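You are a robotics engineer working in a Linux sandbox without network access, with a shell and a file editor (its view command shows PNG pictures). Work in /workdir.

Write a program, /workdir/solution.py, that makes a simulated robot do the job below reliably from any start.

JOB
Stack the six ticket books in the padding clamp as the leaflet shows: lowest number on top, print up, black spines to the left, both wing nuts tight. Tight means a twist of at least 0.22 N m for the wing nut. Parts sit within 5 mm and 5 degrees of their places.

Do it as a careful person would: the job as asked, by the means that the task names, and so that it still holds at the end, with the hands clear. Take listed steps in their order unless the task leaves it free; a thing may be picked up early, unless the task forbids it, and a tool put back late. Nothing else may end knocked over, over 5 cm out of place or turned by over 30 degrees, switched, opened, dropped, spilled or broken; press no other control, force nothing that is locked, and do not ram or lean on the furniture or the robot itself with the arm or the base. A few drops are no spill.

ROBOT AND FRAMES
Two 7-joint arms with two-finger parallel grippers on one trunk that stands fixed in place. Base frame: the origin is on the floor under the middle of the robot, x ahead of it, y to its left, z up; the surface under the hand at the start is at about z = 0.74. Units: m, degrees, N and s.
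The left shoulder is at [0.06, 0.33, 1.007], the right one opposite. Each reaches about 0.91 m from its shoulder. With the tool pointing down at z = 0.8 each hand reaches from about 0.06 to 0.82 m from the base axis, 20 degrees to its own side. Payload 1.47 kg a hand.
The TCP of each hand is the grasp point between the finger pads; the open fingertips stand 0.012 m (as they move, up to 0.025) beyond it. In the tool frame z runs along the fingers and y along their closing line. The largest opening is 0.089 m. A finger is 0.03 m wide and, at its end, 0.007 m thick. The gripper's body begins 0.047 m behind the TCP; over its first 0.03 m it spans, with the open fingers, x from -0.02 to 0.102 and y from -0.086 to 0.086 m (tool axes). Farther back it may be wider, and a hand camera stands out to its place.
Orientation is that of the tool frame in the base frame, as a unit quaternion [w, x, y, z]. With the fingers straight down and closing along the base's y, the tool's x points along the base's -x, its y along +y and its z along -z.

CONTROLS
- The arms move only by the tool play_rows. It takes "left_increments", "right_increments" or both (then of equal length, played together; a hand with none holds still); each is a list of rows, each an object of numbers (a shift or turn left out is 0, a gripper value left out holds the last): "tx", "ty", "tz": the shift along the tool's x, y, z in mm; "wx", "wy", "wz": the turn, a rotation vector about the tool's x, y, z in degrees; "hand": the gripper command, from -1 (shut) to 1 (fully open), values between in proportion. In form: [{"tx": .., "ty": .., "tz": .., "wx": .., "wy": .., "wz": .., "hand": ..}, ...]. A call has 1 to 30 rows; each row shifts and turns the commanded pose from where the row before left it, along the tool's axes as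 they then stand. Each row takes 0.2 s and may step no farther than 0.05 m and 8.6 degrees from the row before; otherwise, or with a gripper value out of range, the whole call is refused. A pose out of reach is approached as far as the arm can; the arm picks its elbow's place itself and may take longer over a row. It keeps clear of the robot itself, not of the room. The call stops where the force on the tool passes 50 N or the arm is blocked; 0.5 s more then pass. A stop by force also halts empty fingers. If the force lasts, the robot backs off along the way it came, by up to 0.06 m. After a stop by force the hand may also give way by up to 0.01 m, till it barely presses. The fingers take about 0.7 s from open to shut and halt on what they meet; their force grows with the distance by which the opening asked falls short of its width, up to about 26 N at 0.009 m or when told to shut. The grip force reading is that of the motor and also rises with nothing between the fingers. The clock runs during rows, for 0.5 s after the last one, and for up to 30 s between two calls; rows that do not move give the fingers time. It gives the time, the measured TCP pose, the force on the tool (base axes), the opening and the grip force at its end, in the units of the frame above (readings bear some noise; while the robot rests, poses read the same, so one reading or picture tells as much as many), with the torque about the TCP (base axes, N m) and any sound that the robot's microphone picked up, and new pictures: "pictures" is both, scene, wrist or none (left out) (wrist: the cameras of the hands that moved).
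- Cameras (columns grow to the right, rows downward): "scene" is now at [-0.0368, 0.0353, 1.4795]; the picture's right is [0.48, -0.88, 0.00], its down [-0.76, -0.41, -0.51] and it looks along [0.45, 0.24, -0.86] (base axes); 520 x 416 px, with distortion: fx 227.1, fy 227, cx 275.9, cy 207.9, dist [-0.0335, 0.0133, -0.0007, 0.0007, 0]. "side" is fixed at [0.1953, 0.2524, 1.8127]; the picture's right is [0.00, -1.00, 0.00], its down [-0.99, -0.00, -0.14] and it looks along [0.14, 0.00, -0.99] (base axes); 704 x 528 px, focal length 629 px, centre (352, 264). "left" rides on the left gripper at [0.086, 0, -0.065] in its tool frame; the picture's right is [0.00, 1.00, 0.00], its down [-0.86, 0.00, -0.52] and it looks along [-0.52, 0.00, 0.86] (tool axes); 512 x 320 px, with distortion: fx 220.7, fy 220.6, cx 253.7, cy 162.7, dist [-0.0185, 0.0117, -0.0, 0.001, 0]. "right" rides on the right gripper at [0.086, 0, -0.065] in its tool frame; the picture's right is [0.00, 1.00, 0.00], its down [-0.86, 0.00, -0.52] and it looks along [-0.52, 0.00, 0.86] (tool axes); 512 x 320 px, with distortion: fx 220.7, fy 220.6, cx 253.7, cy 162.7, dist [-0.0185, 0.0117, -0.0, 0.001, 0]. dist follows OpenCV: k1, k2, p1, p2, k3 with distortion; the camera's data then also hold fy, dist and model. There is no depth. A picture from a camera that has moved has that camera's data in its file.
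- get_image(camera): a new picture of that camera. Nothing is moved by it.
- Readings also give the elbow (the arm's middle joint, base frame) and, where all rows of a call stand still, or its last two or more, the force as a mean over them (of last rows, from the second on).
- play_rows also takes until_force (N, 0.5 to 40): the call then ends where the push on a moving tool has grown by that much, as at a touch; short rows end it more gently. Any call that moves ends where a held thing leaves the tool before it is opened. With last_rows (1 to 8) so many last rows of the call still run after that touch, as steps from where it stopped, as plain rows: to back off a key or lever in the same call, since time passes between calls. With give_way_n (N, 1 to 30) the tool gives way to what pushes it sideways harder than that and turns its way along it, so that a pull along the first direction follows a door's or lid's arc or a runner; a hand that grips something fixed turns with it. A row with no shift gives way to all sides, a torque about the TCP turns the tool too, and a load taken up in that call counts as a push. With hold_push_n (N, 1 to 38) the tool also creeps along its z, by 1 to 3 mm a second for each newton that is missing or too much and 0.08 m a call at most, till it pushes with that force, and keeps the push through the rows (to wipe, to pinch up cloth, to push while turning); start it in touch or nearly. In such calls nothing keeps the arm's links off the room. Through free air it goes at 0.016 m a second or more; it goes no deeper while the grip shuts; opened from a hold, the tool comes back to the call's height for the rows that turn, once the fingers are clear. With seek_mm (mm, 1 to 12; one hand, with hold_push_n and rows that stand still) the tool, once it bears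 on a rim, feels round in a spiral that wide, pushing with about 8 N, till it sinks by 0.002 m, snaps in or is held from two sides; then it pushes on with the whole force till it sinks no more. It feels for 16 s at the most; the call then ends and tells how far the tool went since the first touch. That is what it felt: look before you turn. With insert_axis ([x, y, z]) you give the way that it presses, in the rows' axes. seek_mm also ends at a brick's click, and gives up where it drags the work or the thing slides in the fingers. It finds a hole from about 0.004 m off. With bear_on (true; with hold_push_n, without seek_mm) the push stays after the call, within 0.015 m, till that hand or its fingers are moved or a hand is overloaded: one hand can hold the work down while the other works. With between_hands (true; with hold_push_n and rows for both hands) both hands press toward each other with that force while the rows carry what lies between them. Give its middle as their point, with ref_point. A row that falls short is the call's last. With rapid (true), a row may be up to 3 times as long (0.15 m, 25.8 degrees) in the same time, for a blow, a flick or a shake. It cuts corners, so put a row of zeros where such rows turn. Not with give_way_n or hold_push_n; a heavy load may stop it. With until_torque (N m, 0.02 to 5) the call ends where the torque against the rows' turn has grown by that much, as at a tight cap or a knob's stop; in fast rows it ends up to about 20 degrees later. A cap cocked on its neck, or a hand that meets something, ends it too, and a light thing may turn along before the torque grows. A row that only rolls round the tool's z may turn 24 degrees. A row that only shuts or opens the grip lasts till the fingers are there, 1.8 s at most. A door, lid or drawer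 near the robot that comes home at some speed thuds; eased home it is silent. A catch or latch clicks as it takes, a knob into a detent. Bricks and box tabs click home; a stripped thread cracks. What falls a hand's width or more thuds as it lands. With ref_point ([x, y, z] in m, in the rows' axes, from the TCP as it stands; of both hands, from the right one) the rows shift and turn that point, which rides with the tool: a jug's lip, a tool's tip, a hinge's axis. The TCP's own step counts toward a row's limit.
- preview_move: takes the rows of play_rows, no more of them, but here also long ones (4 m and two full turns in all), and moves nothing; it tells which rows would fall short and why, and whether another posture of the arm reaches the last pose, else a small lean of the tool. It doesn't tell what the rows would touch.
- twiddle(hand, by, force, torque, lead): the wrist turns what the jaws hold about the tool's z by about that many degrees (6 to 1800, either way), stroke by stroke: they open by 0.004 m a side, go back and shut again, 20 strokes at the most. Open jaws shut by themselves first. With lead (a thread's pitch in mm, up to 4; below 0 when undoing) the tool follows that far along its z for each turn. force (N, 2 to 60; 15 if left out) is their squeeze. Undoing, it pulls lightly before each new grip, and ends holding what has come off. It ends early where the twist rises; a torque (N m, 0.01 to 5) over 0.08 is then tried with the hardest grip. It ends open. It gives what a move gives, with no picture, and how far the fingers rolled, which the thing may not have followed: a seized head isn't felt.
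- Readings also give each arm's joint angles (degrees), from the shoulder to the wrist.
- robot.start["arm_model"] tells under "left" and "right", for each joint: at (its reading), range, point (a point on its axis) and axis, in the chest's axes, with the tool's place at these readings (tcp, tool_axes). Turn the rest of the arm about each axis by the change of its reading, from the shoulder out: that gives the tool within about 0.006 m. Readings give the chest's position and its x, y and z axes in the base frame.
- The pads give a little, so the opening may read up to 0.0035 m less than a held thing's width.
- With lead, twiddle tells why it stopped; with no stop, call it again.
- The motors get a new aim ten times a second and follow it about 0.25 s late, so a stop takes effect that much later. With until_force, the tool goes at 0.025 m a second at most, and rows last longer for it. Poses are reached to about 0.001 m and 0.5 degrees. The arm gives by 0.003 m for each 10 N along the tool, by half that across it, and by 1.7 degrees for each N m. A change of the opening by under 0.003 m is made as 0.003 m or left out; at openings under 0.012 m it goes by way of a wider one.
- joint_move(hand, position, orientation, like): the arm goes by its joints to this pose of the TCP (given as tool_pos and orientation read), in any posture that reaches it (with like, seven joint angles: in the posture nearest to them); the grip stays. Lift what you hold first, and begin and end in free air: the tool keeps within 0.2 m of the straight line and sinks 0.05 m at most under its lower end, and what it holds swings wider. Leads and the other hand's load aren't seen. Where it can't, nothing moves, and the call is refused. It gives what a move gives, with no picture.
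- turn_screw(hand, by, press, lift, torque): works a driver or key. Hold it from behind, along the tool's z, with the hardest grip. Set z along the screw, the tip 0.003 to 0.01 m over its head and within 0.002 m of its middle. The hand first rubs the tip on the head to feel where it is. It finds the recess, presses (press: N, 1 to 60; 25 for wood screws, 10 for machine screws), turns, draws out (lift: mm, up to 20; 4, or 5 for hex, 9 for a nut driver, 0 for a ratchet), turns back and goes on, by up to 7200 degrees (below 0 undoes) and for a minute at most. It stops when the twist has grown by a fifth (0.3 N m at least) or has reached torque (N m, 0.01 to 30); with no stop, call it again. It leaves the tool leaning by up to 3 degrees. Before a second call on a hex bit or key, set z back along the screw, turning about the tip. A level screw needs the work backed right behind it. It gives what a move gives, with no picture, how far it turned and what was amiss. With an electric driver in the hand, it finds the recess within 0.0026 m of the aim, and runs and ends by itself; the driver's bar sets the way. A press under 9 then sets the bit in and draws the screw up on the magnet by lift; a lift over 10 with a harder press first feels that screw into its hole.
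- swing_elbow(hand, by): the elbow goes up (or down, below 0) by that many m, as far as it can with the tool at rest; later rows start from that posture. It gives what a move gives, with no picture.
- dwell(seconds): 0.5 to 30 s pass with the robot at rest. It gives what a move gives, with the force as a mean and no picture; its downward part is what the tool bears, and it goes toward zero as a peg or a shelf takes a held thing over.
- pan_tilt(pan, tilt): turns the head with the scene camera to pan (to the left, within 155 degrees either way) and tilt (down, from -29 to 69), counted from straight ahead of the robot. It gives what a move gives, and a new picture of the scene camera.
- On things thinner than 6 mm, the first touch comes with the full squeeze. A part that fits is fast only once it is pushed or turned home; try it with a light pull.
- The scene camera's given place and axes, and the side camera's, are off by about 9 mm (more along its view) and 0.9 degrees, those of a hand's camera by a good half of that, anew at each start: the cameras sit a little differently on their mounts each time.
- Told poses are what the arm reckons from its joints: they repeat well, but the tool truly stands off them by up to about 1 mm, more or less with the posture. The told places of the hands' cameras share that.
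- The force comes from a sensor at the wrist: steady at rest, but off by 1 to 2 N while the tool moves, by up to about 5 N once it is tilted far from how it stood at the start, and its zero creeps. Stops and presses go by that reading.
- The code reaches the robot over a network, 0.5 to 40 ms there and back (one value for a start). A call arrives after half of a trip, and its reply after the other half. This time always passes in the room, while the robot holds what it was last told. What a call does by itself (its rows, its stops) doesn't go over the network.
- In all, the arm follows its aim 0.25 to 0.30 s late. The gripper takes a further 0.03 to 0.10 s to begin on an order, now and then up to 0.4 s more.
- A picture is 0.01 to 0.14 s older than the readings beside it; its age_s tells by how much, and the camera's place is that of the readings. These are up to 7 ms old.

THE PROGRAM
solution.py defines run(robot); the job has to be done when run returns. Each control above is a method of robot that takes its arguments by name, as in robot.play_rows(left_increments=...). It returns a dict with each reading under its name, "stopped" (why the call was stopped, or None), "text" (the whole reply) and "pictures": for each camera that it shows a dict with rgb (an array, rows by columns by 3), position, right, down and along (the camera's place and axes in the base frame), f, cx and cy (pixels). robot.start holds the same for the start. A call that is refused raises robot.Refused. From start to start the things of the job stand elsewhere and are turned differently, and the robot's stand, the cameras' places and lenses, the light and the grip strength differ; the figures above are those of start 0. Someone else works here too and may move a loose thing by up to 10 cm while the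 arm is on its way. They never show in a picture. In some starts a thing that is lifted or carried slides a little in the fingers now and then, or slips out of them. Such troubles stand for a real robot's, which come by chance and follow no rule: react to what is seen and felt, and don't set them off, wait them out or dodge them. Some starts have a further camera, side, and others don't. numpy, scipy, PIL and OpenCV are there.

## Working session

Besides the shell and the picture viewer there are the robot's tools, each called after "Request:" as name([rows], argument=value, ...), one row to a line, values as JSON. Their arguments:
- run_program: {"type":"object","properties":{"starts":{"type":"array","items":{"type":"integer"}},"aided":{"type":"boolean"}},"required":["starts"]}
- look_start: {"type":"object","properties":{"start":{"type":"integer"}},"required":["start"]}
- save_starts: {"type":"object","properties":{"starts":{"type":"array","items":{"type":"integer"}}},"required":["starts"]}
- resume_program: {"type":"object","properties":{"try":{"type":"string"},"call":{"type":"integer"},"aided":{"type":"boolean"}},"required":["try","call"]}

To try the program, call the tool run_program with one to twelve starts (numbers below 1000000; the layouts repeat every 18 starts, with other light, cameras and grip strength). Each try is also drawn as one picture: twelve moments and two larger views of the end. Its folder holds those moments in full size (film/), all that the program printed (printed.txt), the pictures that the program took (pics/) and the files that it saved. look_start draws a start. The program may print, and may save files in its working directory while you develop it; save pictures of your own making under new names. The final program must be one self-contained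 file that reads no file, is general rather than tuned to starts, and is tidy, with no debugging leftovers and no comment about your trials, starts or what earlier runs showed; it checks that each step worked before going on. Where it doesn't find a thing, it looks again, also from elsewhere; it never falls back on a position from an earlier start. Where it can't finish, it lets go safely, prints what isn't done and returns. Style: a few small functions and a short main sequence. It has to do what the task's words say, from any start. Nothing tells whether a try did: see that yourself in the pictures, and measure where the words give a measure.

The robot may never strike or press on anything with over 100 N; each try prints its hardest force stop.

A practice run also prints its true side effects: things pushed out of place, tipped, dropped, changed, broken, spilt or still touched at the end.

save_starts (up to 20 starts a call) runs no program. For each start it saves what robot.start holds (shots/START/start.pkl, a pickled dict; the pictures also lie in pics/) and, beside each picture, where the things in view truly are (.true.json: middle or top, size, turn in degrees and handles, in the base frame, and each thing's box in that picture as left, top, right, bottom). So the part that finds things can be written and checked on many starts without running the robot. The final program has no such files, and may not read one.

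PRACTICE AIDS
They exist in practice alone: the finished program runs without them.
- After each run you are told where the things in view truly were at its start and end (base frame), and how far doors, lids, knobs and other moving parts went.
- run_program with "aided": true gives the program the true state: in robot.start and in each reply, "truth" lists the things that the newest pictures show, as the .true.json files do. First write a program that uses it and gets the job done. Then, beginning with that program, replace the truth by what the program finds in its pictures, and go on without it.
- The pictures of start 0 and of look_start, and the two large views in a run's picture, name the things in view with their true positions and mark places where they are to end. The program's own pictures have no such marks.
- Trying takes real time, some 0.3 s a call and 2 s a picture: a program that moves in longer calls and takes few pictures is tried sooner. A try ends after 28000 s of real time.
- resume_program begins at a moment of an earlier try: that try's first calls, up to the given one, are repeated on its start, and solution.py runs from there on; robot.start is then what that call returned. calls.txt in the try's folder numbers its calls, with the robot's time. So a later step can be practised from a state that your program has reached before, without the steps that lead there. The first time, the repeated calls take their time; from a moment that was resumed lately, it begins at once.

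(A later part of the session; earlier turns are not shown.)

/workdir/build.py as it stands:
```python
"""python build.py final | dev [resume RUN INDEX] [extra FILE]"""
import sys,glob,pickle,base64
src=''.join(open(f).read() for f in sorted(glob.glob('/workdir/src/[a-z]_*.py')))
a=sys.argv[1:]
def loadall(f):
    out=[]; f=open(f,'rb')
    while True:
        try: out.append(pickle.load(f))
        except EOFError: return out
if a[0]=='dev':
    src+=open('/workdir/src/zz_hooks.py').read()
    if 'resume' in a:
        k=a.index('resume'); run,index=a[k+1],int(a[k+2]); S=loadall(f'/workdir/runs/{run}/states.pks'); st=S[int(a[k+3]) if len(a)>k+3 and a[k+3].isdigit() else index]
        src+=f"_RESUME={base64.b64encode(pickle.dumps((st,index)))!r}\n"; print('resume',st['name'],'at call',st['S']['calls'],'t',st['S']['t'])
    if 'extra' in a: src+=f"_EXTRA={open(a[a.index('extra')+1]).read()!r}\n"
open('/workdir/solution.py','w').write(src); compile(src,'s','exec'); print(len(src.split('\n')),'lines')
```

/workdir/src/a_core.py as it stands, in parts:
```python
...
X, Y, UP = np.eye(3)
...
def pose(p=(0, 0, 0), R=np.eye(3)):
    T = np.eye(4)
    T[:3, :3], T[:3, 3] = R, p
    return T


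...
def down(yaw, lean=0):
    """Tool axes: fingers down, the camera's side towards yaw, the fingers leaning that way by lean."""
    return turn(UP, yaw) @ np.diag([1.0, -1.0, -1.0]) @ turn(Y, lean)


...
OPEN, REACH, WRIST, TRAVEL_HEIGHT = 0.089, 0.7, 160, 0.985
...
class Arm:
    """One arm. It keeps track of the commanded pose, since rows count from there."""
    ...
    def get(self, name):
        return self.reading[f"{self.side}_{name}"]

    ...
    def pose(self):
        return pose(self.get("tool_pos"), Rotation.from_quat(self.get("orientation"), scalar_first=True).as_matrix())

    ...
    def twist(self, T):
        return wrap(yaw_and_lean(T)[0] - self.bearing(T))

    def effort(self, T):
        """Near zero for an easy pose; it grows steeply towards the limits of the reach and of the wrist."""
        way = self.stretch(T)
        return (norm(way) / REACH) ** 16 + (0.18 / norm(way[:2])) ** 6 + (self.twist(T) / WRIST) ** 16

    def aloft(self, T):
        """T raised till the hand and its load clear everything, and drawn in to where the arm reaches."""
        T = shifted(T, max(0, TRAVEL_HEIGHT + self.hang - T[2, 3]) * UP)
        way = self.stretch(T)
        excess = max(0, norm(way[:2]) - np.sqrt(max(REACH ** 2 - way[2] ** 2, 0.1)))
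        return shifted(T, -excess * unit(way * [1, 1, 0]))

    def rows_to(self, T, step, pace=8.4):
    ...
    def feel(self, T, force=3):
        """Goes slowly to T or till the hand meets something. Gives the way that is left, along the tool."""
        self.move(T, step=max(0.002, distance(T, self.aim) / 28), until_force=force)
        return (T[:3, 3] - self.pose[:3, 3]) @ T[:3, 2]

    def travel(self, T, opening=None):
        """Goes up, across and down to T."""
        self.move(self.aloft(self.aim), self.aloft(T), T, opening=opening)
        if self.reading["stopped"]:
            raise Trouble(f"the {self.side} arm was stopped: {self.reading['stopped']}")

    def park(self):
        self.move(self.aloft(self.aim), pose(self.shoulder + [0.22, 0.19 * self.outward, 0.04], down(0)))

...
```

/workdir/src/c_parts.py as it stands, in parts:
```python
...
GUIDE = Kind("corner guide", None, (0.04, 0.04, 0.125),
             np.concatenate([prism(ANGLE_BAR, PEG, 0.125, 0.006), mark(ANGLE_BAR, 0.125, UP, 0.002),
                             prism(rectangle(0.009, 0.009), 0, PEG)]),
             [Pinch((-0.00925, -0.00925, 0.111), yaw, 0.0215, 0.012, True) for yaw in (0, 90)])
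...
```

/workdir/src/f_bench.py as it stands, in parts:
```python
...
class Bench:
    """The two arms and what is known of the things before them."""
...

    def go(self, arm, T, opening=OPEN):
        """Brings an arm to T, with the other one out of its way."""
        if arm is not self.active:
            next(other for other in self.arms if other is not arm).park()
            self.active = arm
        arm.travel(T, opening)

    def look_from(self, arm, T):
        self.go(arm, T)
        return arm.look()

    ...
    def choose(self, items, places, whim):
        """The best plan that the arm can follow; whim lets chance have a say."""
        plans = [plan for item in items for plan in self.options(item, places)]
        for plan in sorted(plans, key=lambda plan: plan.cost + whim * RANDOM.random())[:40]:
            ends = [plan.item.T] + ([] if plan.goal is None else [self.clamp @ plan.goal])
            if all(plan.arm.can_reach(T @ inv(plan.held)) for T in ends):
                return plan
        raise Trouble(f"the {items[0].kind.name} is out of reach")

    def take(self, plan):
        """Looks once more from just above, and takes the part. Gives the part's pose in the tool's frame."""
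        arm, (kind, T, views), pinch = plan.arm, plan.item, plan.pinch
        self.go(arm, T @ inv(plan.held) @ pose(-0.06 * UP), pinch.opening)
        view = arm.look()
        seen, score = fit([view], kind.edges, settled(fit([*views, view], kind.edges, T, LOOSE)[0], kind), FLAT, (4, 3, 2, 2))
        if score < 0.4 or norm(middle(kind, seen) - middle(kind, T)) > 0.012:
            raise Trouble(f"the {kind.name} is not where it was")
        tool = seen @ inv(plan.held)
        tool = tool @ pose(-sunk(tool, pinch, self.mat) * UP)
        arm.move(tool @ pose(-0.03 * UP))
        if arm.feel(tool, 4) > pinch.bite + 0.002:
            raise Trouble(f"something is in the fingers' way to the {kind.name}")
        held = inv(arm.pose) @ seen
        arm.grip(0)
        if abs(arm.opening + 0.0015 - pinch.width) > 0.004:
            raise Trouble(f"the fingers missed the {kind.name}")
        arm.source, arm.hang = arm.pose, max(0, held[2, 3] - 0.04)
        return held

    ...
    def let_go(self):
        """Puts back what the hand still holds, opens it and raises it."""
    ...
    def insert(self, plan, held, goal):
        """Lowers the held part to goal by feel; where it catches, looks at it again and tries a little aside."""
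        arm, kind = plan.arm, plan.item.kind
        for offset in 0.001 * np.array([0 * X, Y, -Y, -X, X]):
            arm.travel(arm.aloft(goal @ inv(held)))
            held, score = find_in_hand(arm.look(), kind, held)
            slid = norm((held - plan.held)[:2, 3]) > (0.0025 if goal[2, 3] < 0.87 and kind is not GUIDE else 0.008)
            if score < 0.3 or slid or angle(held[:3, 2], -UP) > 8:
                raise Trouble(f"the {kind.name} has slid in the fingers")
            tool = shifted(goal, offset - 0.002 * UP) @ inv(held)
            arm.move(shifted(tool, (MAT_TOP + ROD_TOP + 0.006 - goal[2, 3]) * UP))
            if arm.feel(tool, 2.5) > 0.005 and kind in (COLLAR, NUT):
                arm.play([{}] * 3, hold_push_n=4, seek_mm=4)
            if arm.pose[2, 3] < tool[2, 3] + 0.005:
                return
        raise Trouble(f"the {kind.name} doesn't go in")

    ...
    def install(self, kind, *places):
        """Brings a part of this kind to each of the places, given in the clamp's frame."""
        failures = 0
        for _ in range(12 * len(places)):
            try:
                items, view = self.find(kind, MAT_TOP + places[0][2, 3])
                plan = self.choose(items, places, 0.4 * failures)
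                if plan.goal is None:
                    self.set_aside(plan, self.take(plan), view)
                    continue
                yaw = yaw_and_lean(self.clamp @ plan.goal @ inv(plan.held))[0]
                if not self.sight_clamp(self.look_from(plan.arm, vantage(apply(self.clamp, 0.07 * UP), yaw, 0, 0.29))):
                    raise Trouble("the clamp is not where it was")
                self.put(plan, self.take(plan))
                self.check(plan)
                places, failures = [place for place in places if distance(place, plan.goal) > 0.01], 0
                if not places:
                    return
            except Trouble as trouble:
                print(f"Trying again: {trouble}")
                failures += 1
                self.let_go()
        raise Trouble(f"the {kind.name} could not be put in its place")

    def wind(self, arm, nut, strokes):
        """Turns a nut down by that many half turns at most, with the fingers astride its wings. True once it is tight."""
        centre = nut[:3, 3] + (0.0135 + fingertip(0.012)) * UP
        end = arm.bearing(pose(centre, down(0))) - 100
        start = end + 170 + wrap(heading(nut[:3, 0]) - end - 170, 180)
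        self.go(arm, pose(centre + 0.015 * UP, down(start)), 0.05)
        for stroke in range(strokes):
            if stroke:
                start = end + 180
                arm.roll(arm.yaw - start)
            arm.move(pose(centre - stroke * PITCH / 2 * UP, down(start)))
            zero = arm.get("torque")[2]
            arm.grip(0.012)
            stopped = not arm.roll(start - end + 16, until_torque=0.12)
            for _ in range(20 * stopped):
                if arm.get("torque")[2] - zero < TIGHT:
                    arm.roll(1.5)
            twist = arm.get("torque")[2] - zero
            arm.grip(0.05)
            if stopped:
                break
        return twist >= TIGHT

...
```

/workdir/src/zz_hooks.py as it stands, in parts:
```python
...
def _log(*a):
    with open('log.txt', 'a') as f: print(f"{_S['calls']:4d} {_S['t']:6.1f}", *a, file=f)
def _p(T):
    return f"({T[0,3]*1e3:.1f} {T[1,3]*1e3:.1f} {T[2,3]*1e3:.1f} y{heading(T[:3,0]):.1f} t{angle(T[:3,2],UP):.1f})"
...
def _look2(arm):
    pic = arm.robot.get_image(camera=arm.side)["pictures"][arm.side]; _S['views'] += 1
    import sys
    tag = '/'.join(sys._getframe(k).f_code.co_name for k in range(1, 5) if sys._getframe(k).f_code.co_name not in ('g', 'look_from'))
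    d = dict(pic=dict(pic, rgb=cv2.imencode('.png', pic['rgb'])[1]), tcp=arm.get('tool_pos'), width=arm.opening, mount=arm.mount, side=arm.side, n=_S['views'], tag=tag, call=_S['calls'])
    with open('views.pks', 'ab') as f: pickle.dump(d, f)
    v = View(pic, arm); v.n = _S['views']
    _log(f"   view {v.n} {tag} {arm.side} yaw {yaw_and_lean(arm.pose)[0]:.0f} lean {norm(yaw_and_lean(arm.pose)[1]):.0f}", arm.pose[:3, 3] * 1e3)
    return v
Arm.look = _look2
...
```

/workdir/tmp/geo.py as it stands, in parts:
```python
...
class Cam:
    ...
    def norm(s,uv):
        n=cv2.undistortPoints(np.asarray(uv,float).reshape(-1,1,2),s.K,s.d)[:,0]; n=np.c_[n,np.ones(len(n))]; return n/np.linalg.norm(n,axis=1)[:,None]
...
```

Request:
run_program(starts=[5,17,7])

```text
start 5: the program ran to its end; ended at 248 s after 120 calls; force stops 0; side effects: none; picture: runs/021_start5/film.png
truly, at the start (base frame, m): corner guide middle [0.573, 0.047, 0.819], turned -90.0 degrees; corner guide middle [0.573, -0.023, 0.819], turned -90.0 degrees; orange ticket book middle [0.344, 0.48, 0.76], turned -90.0 degrees; blue ticket book middle [0.422, 0.0, 0.76], turned -90.0 degrees; green ticket book middle [0.501, 0.48, 0.76], turned -90.0 degrees; pink ticket book middle [0.422, 0.48, 0.76], turned -90.0 degrees; yellow ticket book middle [0.344, 0.0, 0.76], turned -90.0 degrees; white ticket book middle [0.58, 0.48, 0.76], turned -90.0 degrees; pressing board middle [0.501, 0.0, 0.758], turned -90.0 degrees; pressing board middle [0.52, 0.24, 0.758], turned -90.0 degrees; top bar middle [0.581, 0.24, 0.758], turned -90.0 degrees; steel collar middle [0.457, 0.586, 0.756], turned -25.0 degrees; steel collar middle [0.562, -0.145, 0.756], turned 159.0 degrees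; wing nut middle [0.402, 0.598, 0.763], turned 0.0 degrees; wing nut middle [0.419, -0.093, 0.763], turned -178.0 degrees; padding clamp base middle [0.417, 0.24, 0.839], turned -90.0 degrees
truly, at the end (base frame, m): corner guide middle [0.437, 0.175, 0.823], turned -90.0 degrees; corner guide middle [0.437, 0.305, 0.823], turned 0.0 degrees; orange ticket book middle [0.415, 0.24, 0.794], turned -88.0 degrees; blue ticket book middle [0.422, 0.0, 0.76], turned -90.0 degrees; green ticket book middle [0.501, 0.48, 0.76], turned -90.0 degrees; pink ticket book middle [0.422, 0.48, 0.76], turned -90.0 degrees; yellow ticket book middle [0.344, 0.0, 0.76], turned -90.0 degrees; white ticket book middle [0.58, 0.48, 0.76], turned -90.0 degrees; pressing board middle [0.416, 0.24, 0.78], turned -91.0 degrees; pressing board middle [0.52, 0.24, 0.758], turned -90.0 degrees; top bar middle [0.581, 0.24, 0.758], turned -90.0 degrees; steel collar middle [0.457, 0.586, 0.756], turned -25.0 degrees; steel collar middle [0.562, -0.145, 0.756], turned 159.0 degrees; wing nut middle [0.402, 0.598, 0.763], turned 0.0 degrees; wing nut middle [0.419, -0.093, 0.763], turned -178.0 degrees; padding clamp base middle [0.417, 0.24, 0.839], turned -90.0 degrees
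[119] The books are stacked in the clamp and both wing nuts are tight.
sim 248s calls 120 views 34 real 206s cpu 11s

start 17: the program ran to its end; ended at 1242 s after 683 calls; force stops 0; side effects: none; picture: runs/021_start17/film.png
truly, at the start (base frame, m): corner guide middle [0.573, -0.103, 0.819], turned -90.0 degrees; corner guide middle [0.573, -0.173, 0.819], turned -90.0 degrees; orange ticket book middle [0.303, 0.262, 0.759], turned -95.0 degrees; blue ticket book middle [0.423, -0.132, 0.76], turned 82.0 degrees; green ticket book middle [0.501, 0.33, 0.76], turned -90.0 degrees; pink ticket book middle [0.393, 0.312, 0.76], turned -101.0 degrees; yellow ticket book middle [0.344, -0.15, 0.76], turned -90.0 degrees; white ticket book middle [0.58, 0.33, 0.76], turned -90.0 degrees; pressing board middle [0.501, -0.15, 0.758], turned -90.0 degrees; pressing board middle [0.52, 0.09, 0.758], turned -90.0 degrees; top bar middle [0.581, 0.09, 0.758], turned -90.0 degrees; steel collar middle [0.497, 0.475, 0.756], turned -173.0 degrees; steel collar middle [0.451, -0.294, 0.756], turned -87.0 degrees; wing nut middle [0.368, 0.502, 0.749], turned -11.0 degrees; wing nut middle [0.385, -0.321, 0.748], turned 6.0 degrees; padding clamp base middle [0.417, 0.09, 0.839], turned -90.0 degrees
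truly, at the end (base frame, m): corner guide middle [0.438, 0.155, 0.823], turned 1.0 degrees; corner guide middle [0.517, -0.173, 0.778], turned 0.0 degrees; orange ticket book middle [0.303, 0.262, 0.759], turned -95.0 degrees; blue ticket book middle [0.423, -0.132, 0.76], turned 82.0 degrees; green ticket book middle [0.501, 0.33, 0.76], turned -90.0 degrees; pink ticket book middle [0.393, 0.312, 0.76], turned -101.0 degrees; yellow ticket book middle [0.344, -0.15, 0.76], turned -90.0 degrees; white ticket book middle [0.58, 0.33, 0.76], turned -90.0 degrees; pressing board middle [0.501, -0.15, 0.758], turned -90.0 degrees; pressing board middle [0.52, 0.09, 0.758], turned -90.0 degrees; top bar middle [0.581, 0.09, 0.758], turned -90.0 degrees; steel collar middle [0.497, 0.475, 0.756], turned -173.0 degrees; steel collar middle [0.451, -0.294, 0.756], turned -87.0 degrees; wing nut middle [0.368, 0.502, 0.749], turned -11.0 degrees; wing nut middle [0.385, -0.321, 0.748], turned 6.0 degrees
[70] Trying again: the corner guide has slid in the fingers
[100] Trying again: no corner guide is to be seen
[128] Trying again: no corner guide is to be seen
[156] Trying again: no corner guide is to be seen
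[184] Trying again: no corner guide is to be seen
[212] Trying again: no corner guide is to be seen
[240] Trying again: no corner guide is to be seen
[268] Trying again: no corner guide is to be seen
[296] Trying again: no corner guide is to be seen
[322] Trying again: no corner guide is to be seen
[349] Trying again: no corner guide is to be seen
[376] Trying again: no corner guide is to be seen
[404] Trying again: no corner guide is to be seen
[432] Trying again: no corner guide is to be seen
[460] Trying again: no corner guide is to be seen
[487] Trying again: no corner guide is to be seen
[513] Trying again: no corner guide is to be seen
[541] Trying again: no corner guide is to be seen
[569] Trying again: no corner guide is to be seen
[597] Trying again: no corner guide is to be seen
[625] Trying again: no corner guide is to be seen
[650] Trying again: no corner guide is to be seen
[678] Trying again: no corner guide is to be seen
[680] Stopped: the corner guide could not be put in its place. Not done: corner guide, pressing board, orange ticket book, tightening the nuts.
sim 1242s calls 683 views 277 real 787s cpu 64s

start 7: the program ran to its end; ended at 232 s after 108 calls; force stops 0; side effects: none; picture: runs/021_start7/film.png
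truly, at the start (base frame, m): corner guide middle [0.523, 0.047, 0.819], turned -90.0 degrees; corner guide middle [0.523, -0.023, 0.819], turned -90.0 degrees; orange ticket book middle [0.282, 0.541, 0.76], turned -83.0 degrees; blue ticket book middle [0.372, 0.0, 0.76], turned -90.0 degrees; green ticket book middle [0.451, 0.48, 0.76], turned -90.0 degrees; pink ticket book middle [0.372, 0.48, 0.76], turned -90.0 degrees; yellow ticket book middle [0.294, 0.0, 0.76], turned -90.0 degrees; white ticket book middle [0.53, 0.48, 0.76], turned -90.0 degrees; pressing board middle [0.451, 0.0, 0.758], turned -90.0 degrees; pressing board middle [0.47, 0.24, 0.758], turned -90.0 degrees; top bar middle [0.531, 0.24, 0.758], turned -90.0 degrees; steel collar middle [0.472, 0.617, 0.756], turned 22.0 degrees; steel collar middle [0.258, 0.114, 0.756], turned -13.0 degrees; wing nut middle [0.364, 0.64, 0.756], turned 116.0 degrees; wing nut middle [0.352, -0.118, 0.763], turned 0.0 degrees; padding leaflet middle [0.719, 0.211, 0.873], turned -82.0 degrees
truly, at the end (base frame, m): corner guide middle [0.388, 0.175, 0.823], turned -90.0 degrees; corner guide middle [0.387, 0.305, 0.823], turned 0.0 degrees; orange ticket book middle [0.366, 0.239, 0.794], turned -89.0 degrees; blue ticket book middle [0.372, 0.0, 0.76], turned -90.0 degrees; green ticket book middle [0.451, 0.48, 0.76], turned -90.0 degrees; pink ticket book middle [0.372, 0.48, 0.76], turned -90.0 degrees; yellow ticket book middle [0.294, 0.0, 0.76], turned -90.0 degrees; white ticket book middle [0.53, 0.48, 0.76], turned -90.0 degrees; pressing board middle [0.366, 0.24, 0.78], turned 91.0 degrees; pressing board middle [0.47, 0.24, 0.758], turned -90.0 degrees; top bar middle [0.531,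 0.24, 0.758], turned -90.0 degrees; steel collar middle [0.472, 0.617, 0.756], turned 22.0 degrees; steel collar middle [0.258, 0.114, 0.756], turned -13.0 degrees; wing nut middle [0.364, 0.64, 0.756], turned 116.0 degrees; wing nut middle [0.352, -0.118, 0.763], turned 0.0 degrees; padding clamp base middle [0.367, 0.24, 0.839], turned -90.0 degrees
[107] The books are stacked in the clamp and both wing nuts are tight.
sim 232s calls 108 views 31 real 176s cpu 10s
```

```bash
cd /workdir && grep -v guide_in runs/021_start17/log.txt | head -90 | cut -c1-220; ls runs/021_start17 runs/021_start17/pics | head -20
```

```text
   3   11.5    view 1 _look2/overviews/survey left yaw -0 lean 28 [ 387.6   85.4 1136.6]
   5   16.1    view 2 _look2/views_around/survey left yaw 60 lean 0 [ 437.1  127.3 1009.1]
   7   21.7    view 3 _look2/views_around/survey left yaw -120 lean 0 [ 393.5   51.9 1009.4]
   9   25.8    view 4 _look2/views_around/survey left yaw -30 lean 25 [ 373.3  112.8 1128.8]
  11   31.3    view 5 _look2/views_around/survey left yaw 180 lean 0 [ 371.7   89.3 1009. ]
  11   31.3       calib [ 2.7 -3.5  1.9] (416.8 89.3 752.0 y0.3 t0.0) 0.79
  11   31.3       calib [ 2.7 -3.5  1.9] (416.8 89.3 752.0 y0.3 t0.0) 0.79
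  11   31.3       calib [ 2.6 -3.6  1.9] (416.8 89.3 752.0 y0.3 t0.0) 0.78
  11   31.3       calib [ 2.7 -3.5  1.9] (416.8 89.4 752.0 y0.3 t0.0) 0.79
  11   31.3       calib [ 2.8 -3.5  1.9] (416.8 89.4 752.0 y0.3 t0.0) 0.79
  14   41.6    view 6 _look2/views_around/survey right yaw 0 lean 50 [285.1  89.3 966.9]
  17   49.0    view 7 _look2/views_around/survey right yaw 180 lean 0 [ 372.7   89.3 1008.9]
  19   53.7    view 8 _look2/views_around/survey right yaw 90 lean 50 [ 416.6  -92.  1078.8]
  22   61.1    view 9 _look2/views_around/survey right yaw -90 lean 0 [ 416.5   45.7 1009.8]
  22   61.1       calib [ 0.7  1.1 -4. ] (417.4 90.1 752.0 y0.1 t0.0) 0.74
  22   61.1       calib [ 0.7  1.1 -4. ] (417.4 90.1 752.0 y0.1 t0.0) 0.74
  22   61.1       calib [ 0.7  1.1 -4. ] (417.4 90.1 752.0 y0.1 t0.0) 0.74
  22   61.1       calib [ 0.7  1.1 -4. ] (417.4 90.1 752.0 y0.1 t0.0) 0.74
  22   61.1       calib [ 0.7  1.1 -4. ] (417.4 90.1 752.0 y0.1 t0.0) 0.74
  22   61.1 STEP corner guide
  25   68.4    view 10 _look2/overviews/find left yaw -0 lean 28 [ 332.6   89.4 1134.4]
  25   68.4       fit sight_clamp (417.7 89.6 752.0 y0.4 t0.0) 0.79
  27   71.3    view 11 _look2/views_around/spot_guides left yaw -30 lean 28 [ 531.3 -115.1 1025.3]
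  27   71.3   items corner(578.4 -111.3 757.0 y-90.5 t0.2) corner(579.6 -181.5 757.0 y-88.1 t0.4)
  28   71.3       cannot reach right (569.6 -171.9 880.1 y1.9 t179.6)
  29   71.3       cannot reach right (569.3 -101.6 880.1 y-0.5 t179.8)
  30   71.3       cannot reach right (569.6 -171.9 880.1 y-88.1 t179.6)
  31   71.3       cannot reach right (569.3 -101.6 880.1 y-90.5 t179.8)
  32   71.3       cannot reach right (569.6 -171.9 880.1 y-88.1 t179.6)
  33   71.3       cannot reach right (569.6 -171.9 880.1 y1.9 t179.6)
  34   71.3       cannot reach right (569.3 -101.6 880.1 y-0.5 t179.8)
  35   71.3       cannot reach right (569.3 -101.6 880.1 y-90.5 t179.8)
  37   71.3   plan corner guide left cost 0.61 at (578.4 -111.3 757.0 y-90.5 t0.2) tool (569.3 -101.6 880.1 y-90.5 t179.8) w0.0215 -> (28.0 72.5 9.0 y0.0 t0.0)
  39   74.0    view 12 _look2/install left yaw 0 lean 0 [ 456.7   90.1 1020.5]
  39   74.0       fit sight_clamp (417.1 88.8 752.0 y0.3 t0.0) 0.61
  41   78.0    view 13 _look2/take/install left yaw -90 lean 0 [ 569.3 -101.3  939.9]
  41   78.0       fit take (578.8 -111.0 758.1 y-90.0 t0.1) 0.65
  41   78.0       fit take (578.8 -110.8 758.1 y-89.6 t0.0) 0.61
  43   83.0       feel left -0.0 [ 569.7 -101.6  881.2] F [0.1, -0.2, 0.5]
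  44   84.2       grip 0.0216 F [0.0, -0.3, 0.7]
  46   88.3    view 14 _look2/insert/put/install left yaw 0 lean 0 [ 435.4  152.2 1067.4]
  46   88.3       in hand [ 1.  -0.2  0.5] [0.1 1.1 0. ] 0.58
  48   97.1      STOP left stopped in row 30 (left hand): the force on the tool changed by as much as was asked; the commanded pose now l  [0.4367, 0.1528, 0.8854] F [-0.7, -0.1, 0.9] w 0.0216
  48   97.1       feel left 2.6 [436.7 152.8 885.4] F [-0.7, -0.1, 0.9]
  51   99.8    view 15 _look2/check/install left yaw 0 lean 0 [444.7 161.7 984.9]
  51   99.8       fit check (444.4 161.7 761.0 y1.7 t0.0) 0.87
  53  102.0    view 16 _look2/overviews/find left yaw 0 lean 28 [ 335.9   88.7 1135.8]
  53  102.0       fit sight_clamp (417.5 89.8 752.0 y0.3 t0.0) 0.75
  55  104.9    view 17 _look2/views_around/spot_guides left yaw -30 lean 28 [ 531.3 -115.6 1025.7]
  55  104.9   items corner(579.2 -181.3 757.0 y-87.8 t0.4)
  56  104.9       cannot reach right (569.4 -171.6 880.1 y2.2 t179.6)
  57  104.9       cannot reach right (569.4 -171.6 880.1 y-87.8 t179.6)
  58  104.9       cannot reach right (569.4 -171.6 880.1 y2.2 t179.6)
  59  104.9       cannot reach right (569.4 -171.6 880.1 y-87.8 t179.6)
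  61  104.9   plan corner guide left cost 1.71 at (579.2 -181.3 757.0 y-87.8 t0.4) tool (569.4 -171.6 880.1 y2.2 t179.6) w0.0215 -> (28.0 -72.5 9.0 y-90.0 t0.0)
  63  107.6    view 18 _look2/install left yaw 0 lean 0 [ 456.1   90.2 1020.2]
  63  107.6       fit sight_clamp (417.0 89.1 752.0 y0.2 t0.0) 0.53
  65  110.9    view 19 _look2/take/install left yaw 2 lean 1 [ 555.8 -159.2  954.1]
  65  110.9       fit take (579.1 -181.2 757.4 y-88.5 t0.3) 0.70
  65  110.9       fit take (578.9 -180.8 757.4 y-89.1 t0.0) 0.62
  67  117.4       feel left 9.3 [ 567.5 -168.9  889.8] F [-0.3, -0.2, 0.4]
  68  118.6       grip 0.0216 F [-0.3, -0.2, 0.3]
  70  121.4    view 20 _look2/insert/put/install left yaw 0 lean 0 [ 433.2   27.5 1077.6]
  70  121.4       in hand [ 6.1 -0.3 -0.7] [0.1 3.5 0. ] 0.40
  70  121.4 PRINT Trying again: the corner guide has slid in the fingers
  72  129.9      STOP left stopped in row 27 (left hand): the force on the tool changed by as much as was asked; the commanded pose now l  [0.5655, -0.1659, 0.9025] F [-0.1, -0.6, 0.8] w 0.0216
  72  129.9       feel left 12.7 [ 565.5 -165.9  902.5] F [-0.1, -0.6, 0.8]
  76  135.3    view 21 _look2/overviews/find left yaw 0 lean 28 [ 335.4   88.6 1136.8]
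  76  135.3       fit sight_clamp (417.2 89.3 752.0 y0.3 t0.0) 0.77
  78  138.2    view 22 _look2/views_around/spot_guides left yaw -30 lean 28 [ 530.  -115.8 1025.1]
  80  141.8    view 23 _look2/overviews/find left yaw 0 lean 28 [ 345.6  308.9 1076.5]
  80  141.8       fit sight_clamp (418.7 89.8 752.0 y0.3 t0.0) 0.90
  82  145.3    view 24 _look2/views_around/spot_guides left yaw -30 lean 28 [ 550.6  -43.6 1025.5]
  85  152.2    view 25 _look2/overviews/find right yaw 0 lean 28 [ 348.3 -130.5 1075.8]
  85  152.2       fit sight_clamp (416.8 90.6 752.0 y0.2 t0.0) 0.87
  87  155.8    view 26 _look2/views_around/spot_guides right yaw 60 lean 28 [ 551.1 -195.9 1026.2]
  90  163.4    view 27 _look2/overviews/find left yaw 90 lean 28 [ 523.4   25.9 1074.8]
  90  163.4       fit sight_clamp (416.1 88.6 752.0 y0.4 t0.0) 0.60
  92  169.1    view 28 _look2/views_around/spot_guides left yaw -30 lean 28 [ 529.8 -115.7 1025.5]
  94  172.5    view 29 _look2/overviews/find left yaw -90 lean 28 [ 522.1  154.1 1075.6]
  94  172.5       fit sight_clamp (415.6 87.9 752.0 y-0.2 t0.0) 0.57
  96  176.2    view 30 _look2/views_around/spot_guides left yaw -30 lean 28 [ 530.1 -110.4 1025.9]
  98  179.1    view 31 _look2/overviews/find left yaw -0 lean 20 [ 291.    89.2 1160.9]
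  98  179.1       fit sight_clamp (418.0 90.1 752.0 y0.4 t0.0) 0.80
 100  182.2    view 32 _look2/views_around/spot_guides left yaw -30 lean 28 [ 523.8 -108.8 1026. ]
 100  182.2 PRINT Trying again: no corner guide is to be seen
 104  186.5    view 33 _look2/overviews/find left yaw -0 lean 28 [ 335.7   90.1 1136. ]
 104  186.5       fit sight_clamp (417.4 89.7 752.0 y0.3 t0.0) 0.77
 106  189.5    view 34 _look2/views_around/spot_guides left yaw -30 lean 28 [ 530.7 -115.5 1024.9]
 108  192.9    view 35 _look2/overviews/find left yaw 0 lean 28 [ 346.4  309.5 1076.2]
runs/021_start17:
calls.txt
film
film.png
log.txt
pics
printed.txt
solution.py
states.pks
views.pks

runs/021_start17/pics:
000_left.json
000_left.png
000_right.json
000_right.png
000_scene.json
000_scene.png
000_side.json
000_side.png
```

```bash
cd /workdir && cat > tmp/ex_prev.py <<'E'
def can_reach(self, T):
    twin = copy.copy(self)
    rows = [row for via in (self.aloft(self.aim), self.aloft(T), T) for row in twin.rows_to(via, 0.2, 30)]
    r = self.robot.preview_move(**{f"{self.side}_increments": rows})
    _log(self.side, _p(self.aim), self.get('joint angles'), len(rows), _p(T), r['text'][:900])
    return not any("fall short" in key for key in r)
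Arm.can_reach = can_reach
def take(b, plan): raise robot_stop
class robot_stop(Exception): pass
Bench.take = take
E
python build.py dev resume 021_start17 0 extra tmp/ex_prev.py; grep -c . runs/021_start17/calls.txt; sed -n 20,32p runs/021_start17/calls.txt
```

```text
resume corner guide at call 22 t 61.1
1092 lines
683
20 60.4 s play_rows
21 61.1 s play_rows
22 61.1 s get_image
23 65.2 s play_rows
24 68.4 s play_rows
25 68.4 s get_image
26 71.3 s play_rows
27 71.3 s get_image
28 71.5 s preview_move
29 71.5 s preview_move
30 71.5 s preview_move
31 71.5 s preview_move
32 71.5 s preview_move
```

Request:
resume_program(try="021_start17", call=22)

```text
start 17: the program ran to its end; ended at 73 s after 17 calls; force stops 0; side effects: none; picture: runs/022_start17/film.png
truly, at the start (base frame, m): corner guide middle [0.573, -0.103, 0.819], turned -90.0 degrees; corner guide middle [0.573, -0.173, 0.819], turned -90.0 degrees; orange ticket book middle [0.303, 0.262, 0.759], turned -95.0 degrees; blue ticket book middle [0.423, -0.132, 0.76], turned 82.0 degrees; green ticket book middle [0.501, 0.33, 0.76], turned -90.0 degrees; pink ticket book middle [0.393, 0.312, 0.76], turned -101.0 degrees; yellow ticket book middle [0.344, -0.15, 0.76], turned -90.0 degrees; white ticket book middle [0.58, 0.33, 0.76], turned -90.0 degrees; pressing board middle [0.501, -0.15, 0.758], turned -90.0 degrees; pressing board middle [0.52, 0.09, 0.758], turned -90.0 degrees; top bar middle [0.581, 0.09, 0.758], turned -90.0 degrees; steel collar middle [0.497, 0.475, 0.756], turned -173.0 degrees; steel collar middle [0.451, -0.294, 0.756], turned -87.0 degrees; wing nut middle [0.368, 0.502, 0.749], turned -11.0 degrees; wing nut middle [0.385, -0.321,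 0.748], turned 6.0 degrees; padding clamp base middle [0.417, 0.09, 0.839], turned -90.0 degrees
truly, at the end (base frame, m): corner guide middle [0.573, -0.103, 0.819], turned -90.0 degrees; corner guide middle [0.573, -0.173, 0.819], turned -90.0 degrees; orange ticket book middle [0.303, 0.262, 0.759], turned -95.0 degrees; blue ticket book middle [0.423, -0.132, 0.76], turned 82.0 degrees; green ticket book middle [0.501, 0.33, 0.76], turned -90.0 degrees; pink ticket book middle [0.393, 0.312, 0.76], turned -101.0 degrees; yellow ticket book middle [0.344, -0.15, 0.76], turned -90.0 degrees; white ticket book middle [0.58, 0.33, 0.76], turned -90.0 degrees; pressing board middle [0.501, -0.15, 0.758], turned -90.0 degrees; pressing board middle [0.52, 0.09, 0.758], turned -90.0 degrees; top bar middle [0.581, 0.09, 0.758], turned -90.0 degrees; steel collar middle [0.497, 0.475, 0.756], turned -173.0 degrees; steel collar middle [0.451, -0.294, 0.756], turned -87.0 degrees; wing nut middle [0.368, 0.502, 0.749], turned -11.0 degrees; wing nut middle [0.385, -0.321, 0.748], turned 6.0 degrees; padding clamp base middle [0.417, 0.09, 0.839], turned -90.0 degrees
Traceback (most recent call last):
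  File "solution.py", line 1087, in run
    try: _run(_Proxy(robot))
         ~~~~^^^^^^^^^^^^^^^
  File "solution.py", line 996, in run
    bench.install(left[0][0], *left[0][1])
    ~~~~~~~~~~~~~^^^^^^^^^^^^^^^^^^^^^^^^^
  File "solution.py", line 1030, in g
    r = f(*a, **k)
  File "solution.py", line 929, in install
    self.put(plan, self.take(plan))
                   ~~~~~~~~~^^^^^^
  File "<string>", line 8, in take
<run_path>.robot_stop

sim 73s calls 39 views 12 real 12s cpu 1s
```

```bash
cd /workdir && grep -v guide_in runs/022_start17/log.txt | cut -c1-700 | head -40
```

```text
  22   61.1 STEP corner guide
  25   67.8    view 10 _look2/overviews/find left yaw 0 lean 28 [ 332.5   89.8 1135. ]
  25   67.8       fit sight_clamp (417.1 89.4 752.0 y0.4 t0.0) 0.80
  27   70.7    view 11 _look2/views_around/spot_guides left yaw -30 lean 28 [ 530.  -116.1 1024.8]
  27   70.7   items corner(578.4 -111.2 757.0 y-90.8 t0.1) corner(579.5 -181.3 757.0 y-88.5 t0.3)
  28   70.7 right (280.0 -519.7 1046.5 y0.0 t179.8) [-123.7, 82.7, 137.9, 129.7, -49.0, 119.0, 20.4] 5 (569.4 -171.8 880.1 y1.5 t179.7) right hand would fall short: row 5 (row 5: the arm would meet the other arm; short by 0.099 m and 0.0 degrees; no clear posture reaches the last pose from here; it does with the tool turned by [15.0, 0.0, 0.0] degrees about the base axes)
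  29   70.7 right (280.0 -519.7 1046.5 y0.0 t179.8) [-123.7, 82.7, 137.9, 129.7, -49.0, 119.0, 20.4] 5 (569.1 -101.6 880.1 y-0.8 t179.9) right hand would fall short: row 5 (row 5: the arm would meet the other arm; short by 0.099 m and 0.0 degrees; no clear posture reaches the last pose from here; it does with the tool turned by [30.0, 0.0, 0.0] degrees about the base axes)
  30   70.7 right (280.0 -519.7 1046.5 y0.0 t179.8) [-123.7, 82.7, 137.9, 129.7, -49.0, 119.0, 20.4] 5 (569.4 -171.8 880.1 y-88.5 t179.7) right hand would fall short: row 5 (row 5: the arm would meet the other arm; short by 0.099 m and 0.0 degrees; no clear posture reaches the last pose from here; it does with the tool turned by [10.0, 11.0, 0.0] degrees about the base axes)
  31   70.7 right (280.0 -519.7 1046.5 y0.0 t179.8) [-123.7, 82.7, 137.9, 129.7, -49.0, 119.0, 20.4] 6 (569.1 -101.6 880.1 y-90.8 t179.9) right hand would fall short: row 6 (row 6: the arm would meet the other arm; short by 0.099 m and 0.0 degrees; no clear posture reaches the last pose from here; it does with the tool turned by [22.0, 21.0, 0.0] degrees about the base axes)
  32   70.7 right (280.0 -519.7 1046.5 y0.0 t179.8) [-123.7, 82.7, 137.9, 129.7, -49.0, 119.0, 20.4] 5 (569.4 -171.8 880.1 y-88.5 t179.7) right hand would fall short: row 5 (row 5: the arm would meet the other arm; short by 0.099 m and 0.0 degrees; no clear posture reaches the last pose from here; it does with the tool turned by [10.0, 11.0, 0.0] degrees about the base axes)
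  33   70.7 right (280.0 -519.7 1046.5 y0.0 t179.8) [-123.7, 82.7, 137.9, 129.7, -49.0, 119.0, 20.4] 5 (569.4 -171.8 880.1 y1.5 t179.7) right hand would fall short: row 5 (row 5: the arm would meet the other arm; short by 0.099 m and 0.0 degrees; no clear posture reaches the last pose from here; it does with the tool turned by [15.0, 0.0, 0.0] degrees about the base axes)
  34   70.7 right (280.0 -519.7 1046.5 y0.0 t179.8) [-123.7, 82.7, 137.9, 129.7, -49.0, 119.0, 20.4] 5 (569.1 -101.6 880.1 y-0.8 t179.9) right hand would fall short: row 5 (row 5: the arm would meet the other arm; short by 0.099 m and 0.0 degrees; no clear posture reaches the last pose from here; it does with the tool turned by [30.0, 0.0, 0.0] degrees about the base axes)
  35   70.7 right (280.0 -519.7 1046.5 y0.0 t179.8) [-123.7, 82.7, 137.9, 129.7, -49.0, 119.0, 20.4] 6 (569.1 -101.6 880.1 y-90.8 t179.9) right hand would fall short: row 6 (row 6: the arm would meet the other arm; short by 0.099 m and 0.0 degrees; no clear posture reaches the last pose from here; it does with the tool turned by [22.0, 21.0, 0.0] degrees about the base axes)
  36   70.7 left (530.3 -115.9 1025.1 y-30.1 t152.0) [-74.2, -40.1, 101.3, 96.8, 46.3, 50.0, -12.8] 5 (569.1 -101.6 880.1 y-90.8 t179.9) every row is in reach
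  37   70.7 left (530.3 -115.9 1025.1 y-30.1 t152.0) [-74.2, -40.1, 101.3, 96.8, 46.3, 50.0, -12.8] 4 (435.5 152.7 884.2 y0.4 t180.0) every row is in reach
  37   70.7   plan corner guide left cost 0.61 at (578.4 -111.2 757.0 y-90.8 t0.1) tool (569.1 -101.6 880.1 y-90.8 t179.9) w0.0215 -> (28.0 72.5 9.0 y0.0 t0.0)
  39   73.3    view 12 _look2/install left yaw 0 lean 0 [ 456.3   89.7 1019.9]
  39   73.3       fit sight_clamp (417.2 89.1 752.0 y0.2 t0.0) 0.56
  39   73.3 Traceback (most recent call last):
  File "solution.py", line 1087, in run
    try: _run(_Proxy(robot))
         ~~~~^^^^^^^^^^^^^^^
  File "solution.py", line 996, in run
    bench.install(left[0][0], *left[0][1])
    ~~~~~~~~~~~~~^^^^^^^^^^^^^^^^^^^^^^^^^
  File "solution.py", line 1030, in g
    r = f(*a, **k)
  File "solution.py", line 929, in install
    self.put(plan, self.take(plan))
                   ~~~~~~~~~^^^^^^
  File "<string>", line 8, in take
<run_path>.robot_stop
```

```bash
cd /workdir && cat > tmp/ed.py <<'E'
def sub(f,a,b):
    f='/workdir/src/'+f; s=open(f).read(); assert s.count(a)==1,(f,a,s.count(a)); open(f,'w').write(s.replace(a,b))
def cut(f,a,b,new):
    f='/workdir/src/'+f; s=open(f).read(); assert s.count(a)==1,(f,a,s.count(a)); i=s.index(a); j=s.index(b,i+len(a)) if b else len(s); open(f,'w').write(s[:i]+new+s[j:])
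E
python - <<'E'
import sys; sys.path.insert(0,'tmp')
from ed import *
sub('a_core.py',"return (norm(way) / REACH) ** 16 + (0.18 / norm(way[:2])) ** 6 + (self.twist(T) / WRIST) ** 16",
 "far, near, twist = norm(way) / REACH, 0.18 / norm(way[:2]), self.twist(T) / WRIST\n        return (far ** 16 + far ** 80) / 2 + near ** 6 + twist ** 16")
f='f_bench.py'
cut(f,'    def go(self','    def look_from','''    def use(self, arm):
        """Takes the other arm out of this one's way."""
        if arm is not self.active:
            next(other for other in self.arms if other is not arm).park()
            self.active = arm
        return arm

''')
sub(f,"        self.go(arm, T)\n","        self.use(arm).travel(T, OPEN)\n")
sub(f,"plan.arm.can_reach(","self.use(plan.arm).can_reach(")
sub(f,"self.go(arm, T @ inv(plan.held) @ pose(-0.06 * UP), pinch.opening)","self.use(arm).travel(T @ inv(plan.held) @ pose(-0.06 * UP), pinch.opening)")
sub(f,"self.go(arm, pose(centre + 0.015 * UP, down(start)), 0.05)","arm.travel(pose(centre + 0.015 * UP, down(start)), 0.05)")
sub(f,"        if arm.feel(tool, 4) > pinch.bite + 0.002:\n","        if arm.feel(tool, 4) > min(pinch.bite + 0.002, 0.006):\n")
sub(f,"(0.0025 if goal[2, 3] < 0.87 and kind is not GUIDE else 0.008)","(0.0025 if goal[2, 3] < 0.87 and kind is not GUIDE else 0.015)")
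sub(f,'''                failures += 1
                self.let_go()
''','''                failures += 1
                self.let_go()
                if failures > 3:
                    break
''')
sub('zz_hooks.py',"arm.pose[:3, 3] * 1e3)\n    return v","arm.pose[:3, 3] * 1e3, 'J', np.round(arm.get('joint angles')).astype(int))\n    return v")
sub('zz_hooks.py',"for k in range(1, 5)","for k in range(2, 5)")
E
python build.py dev
```

```text
1093 lines
```

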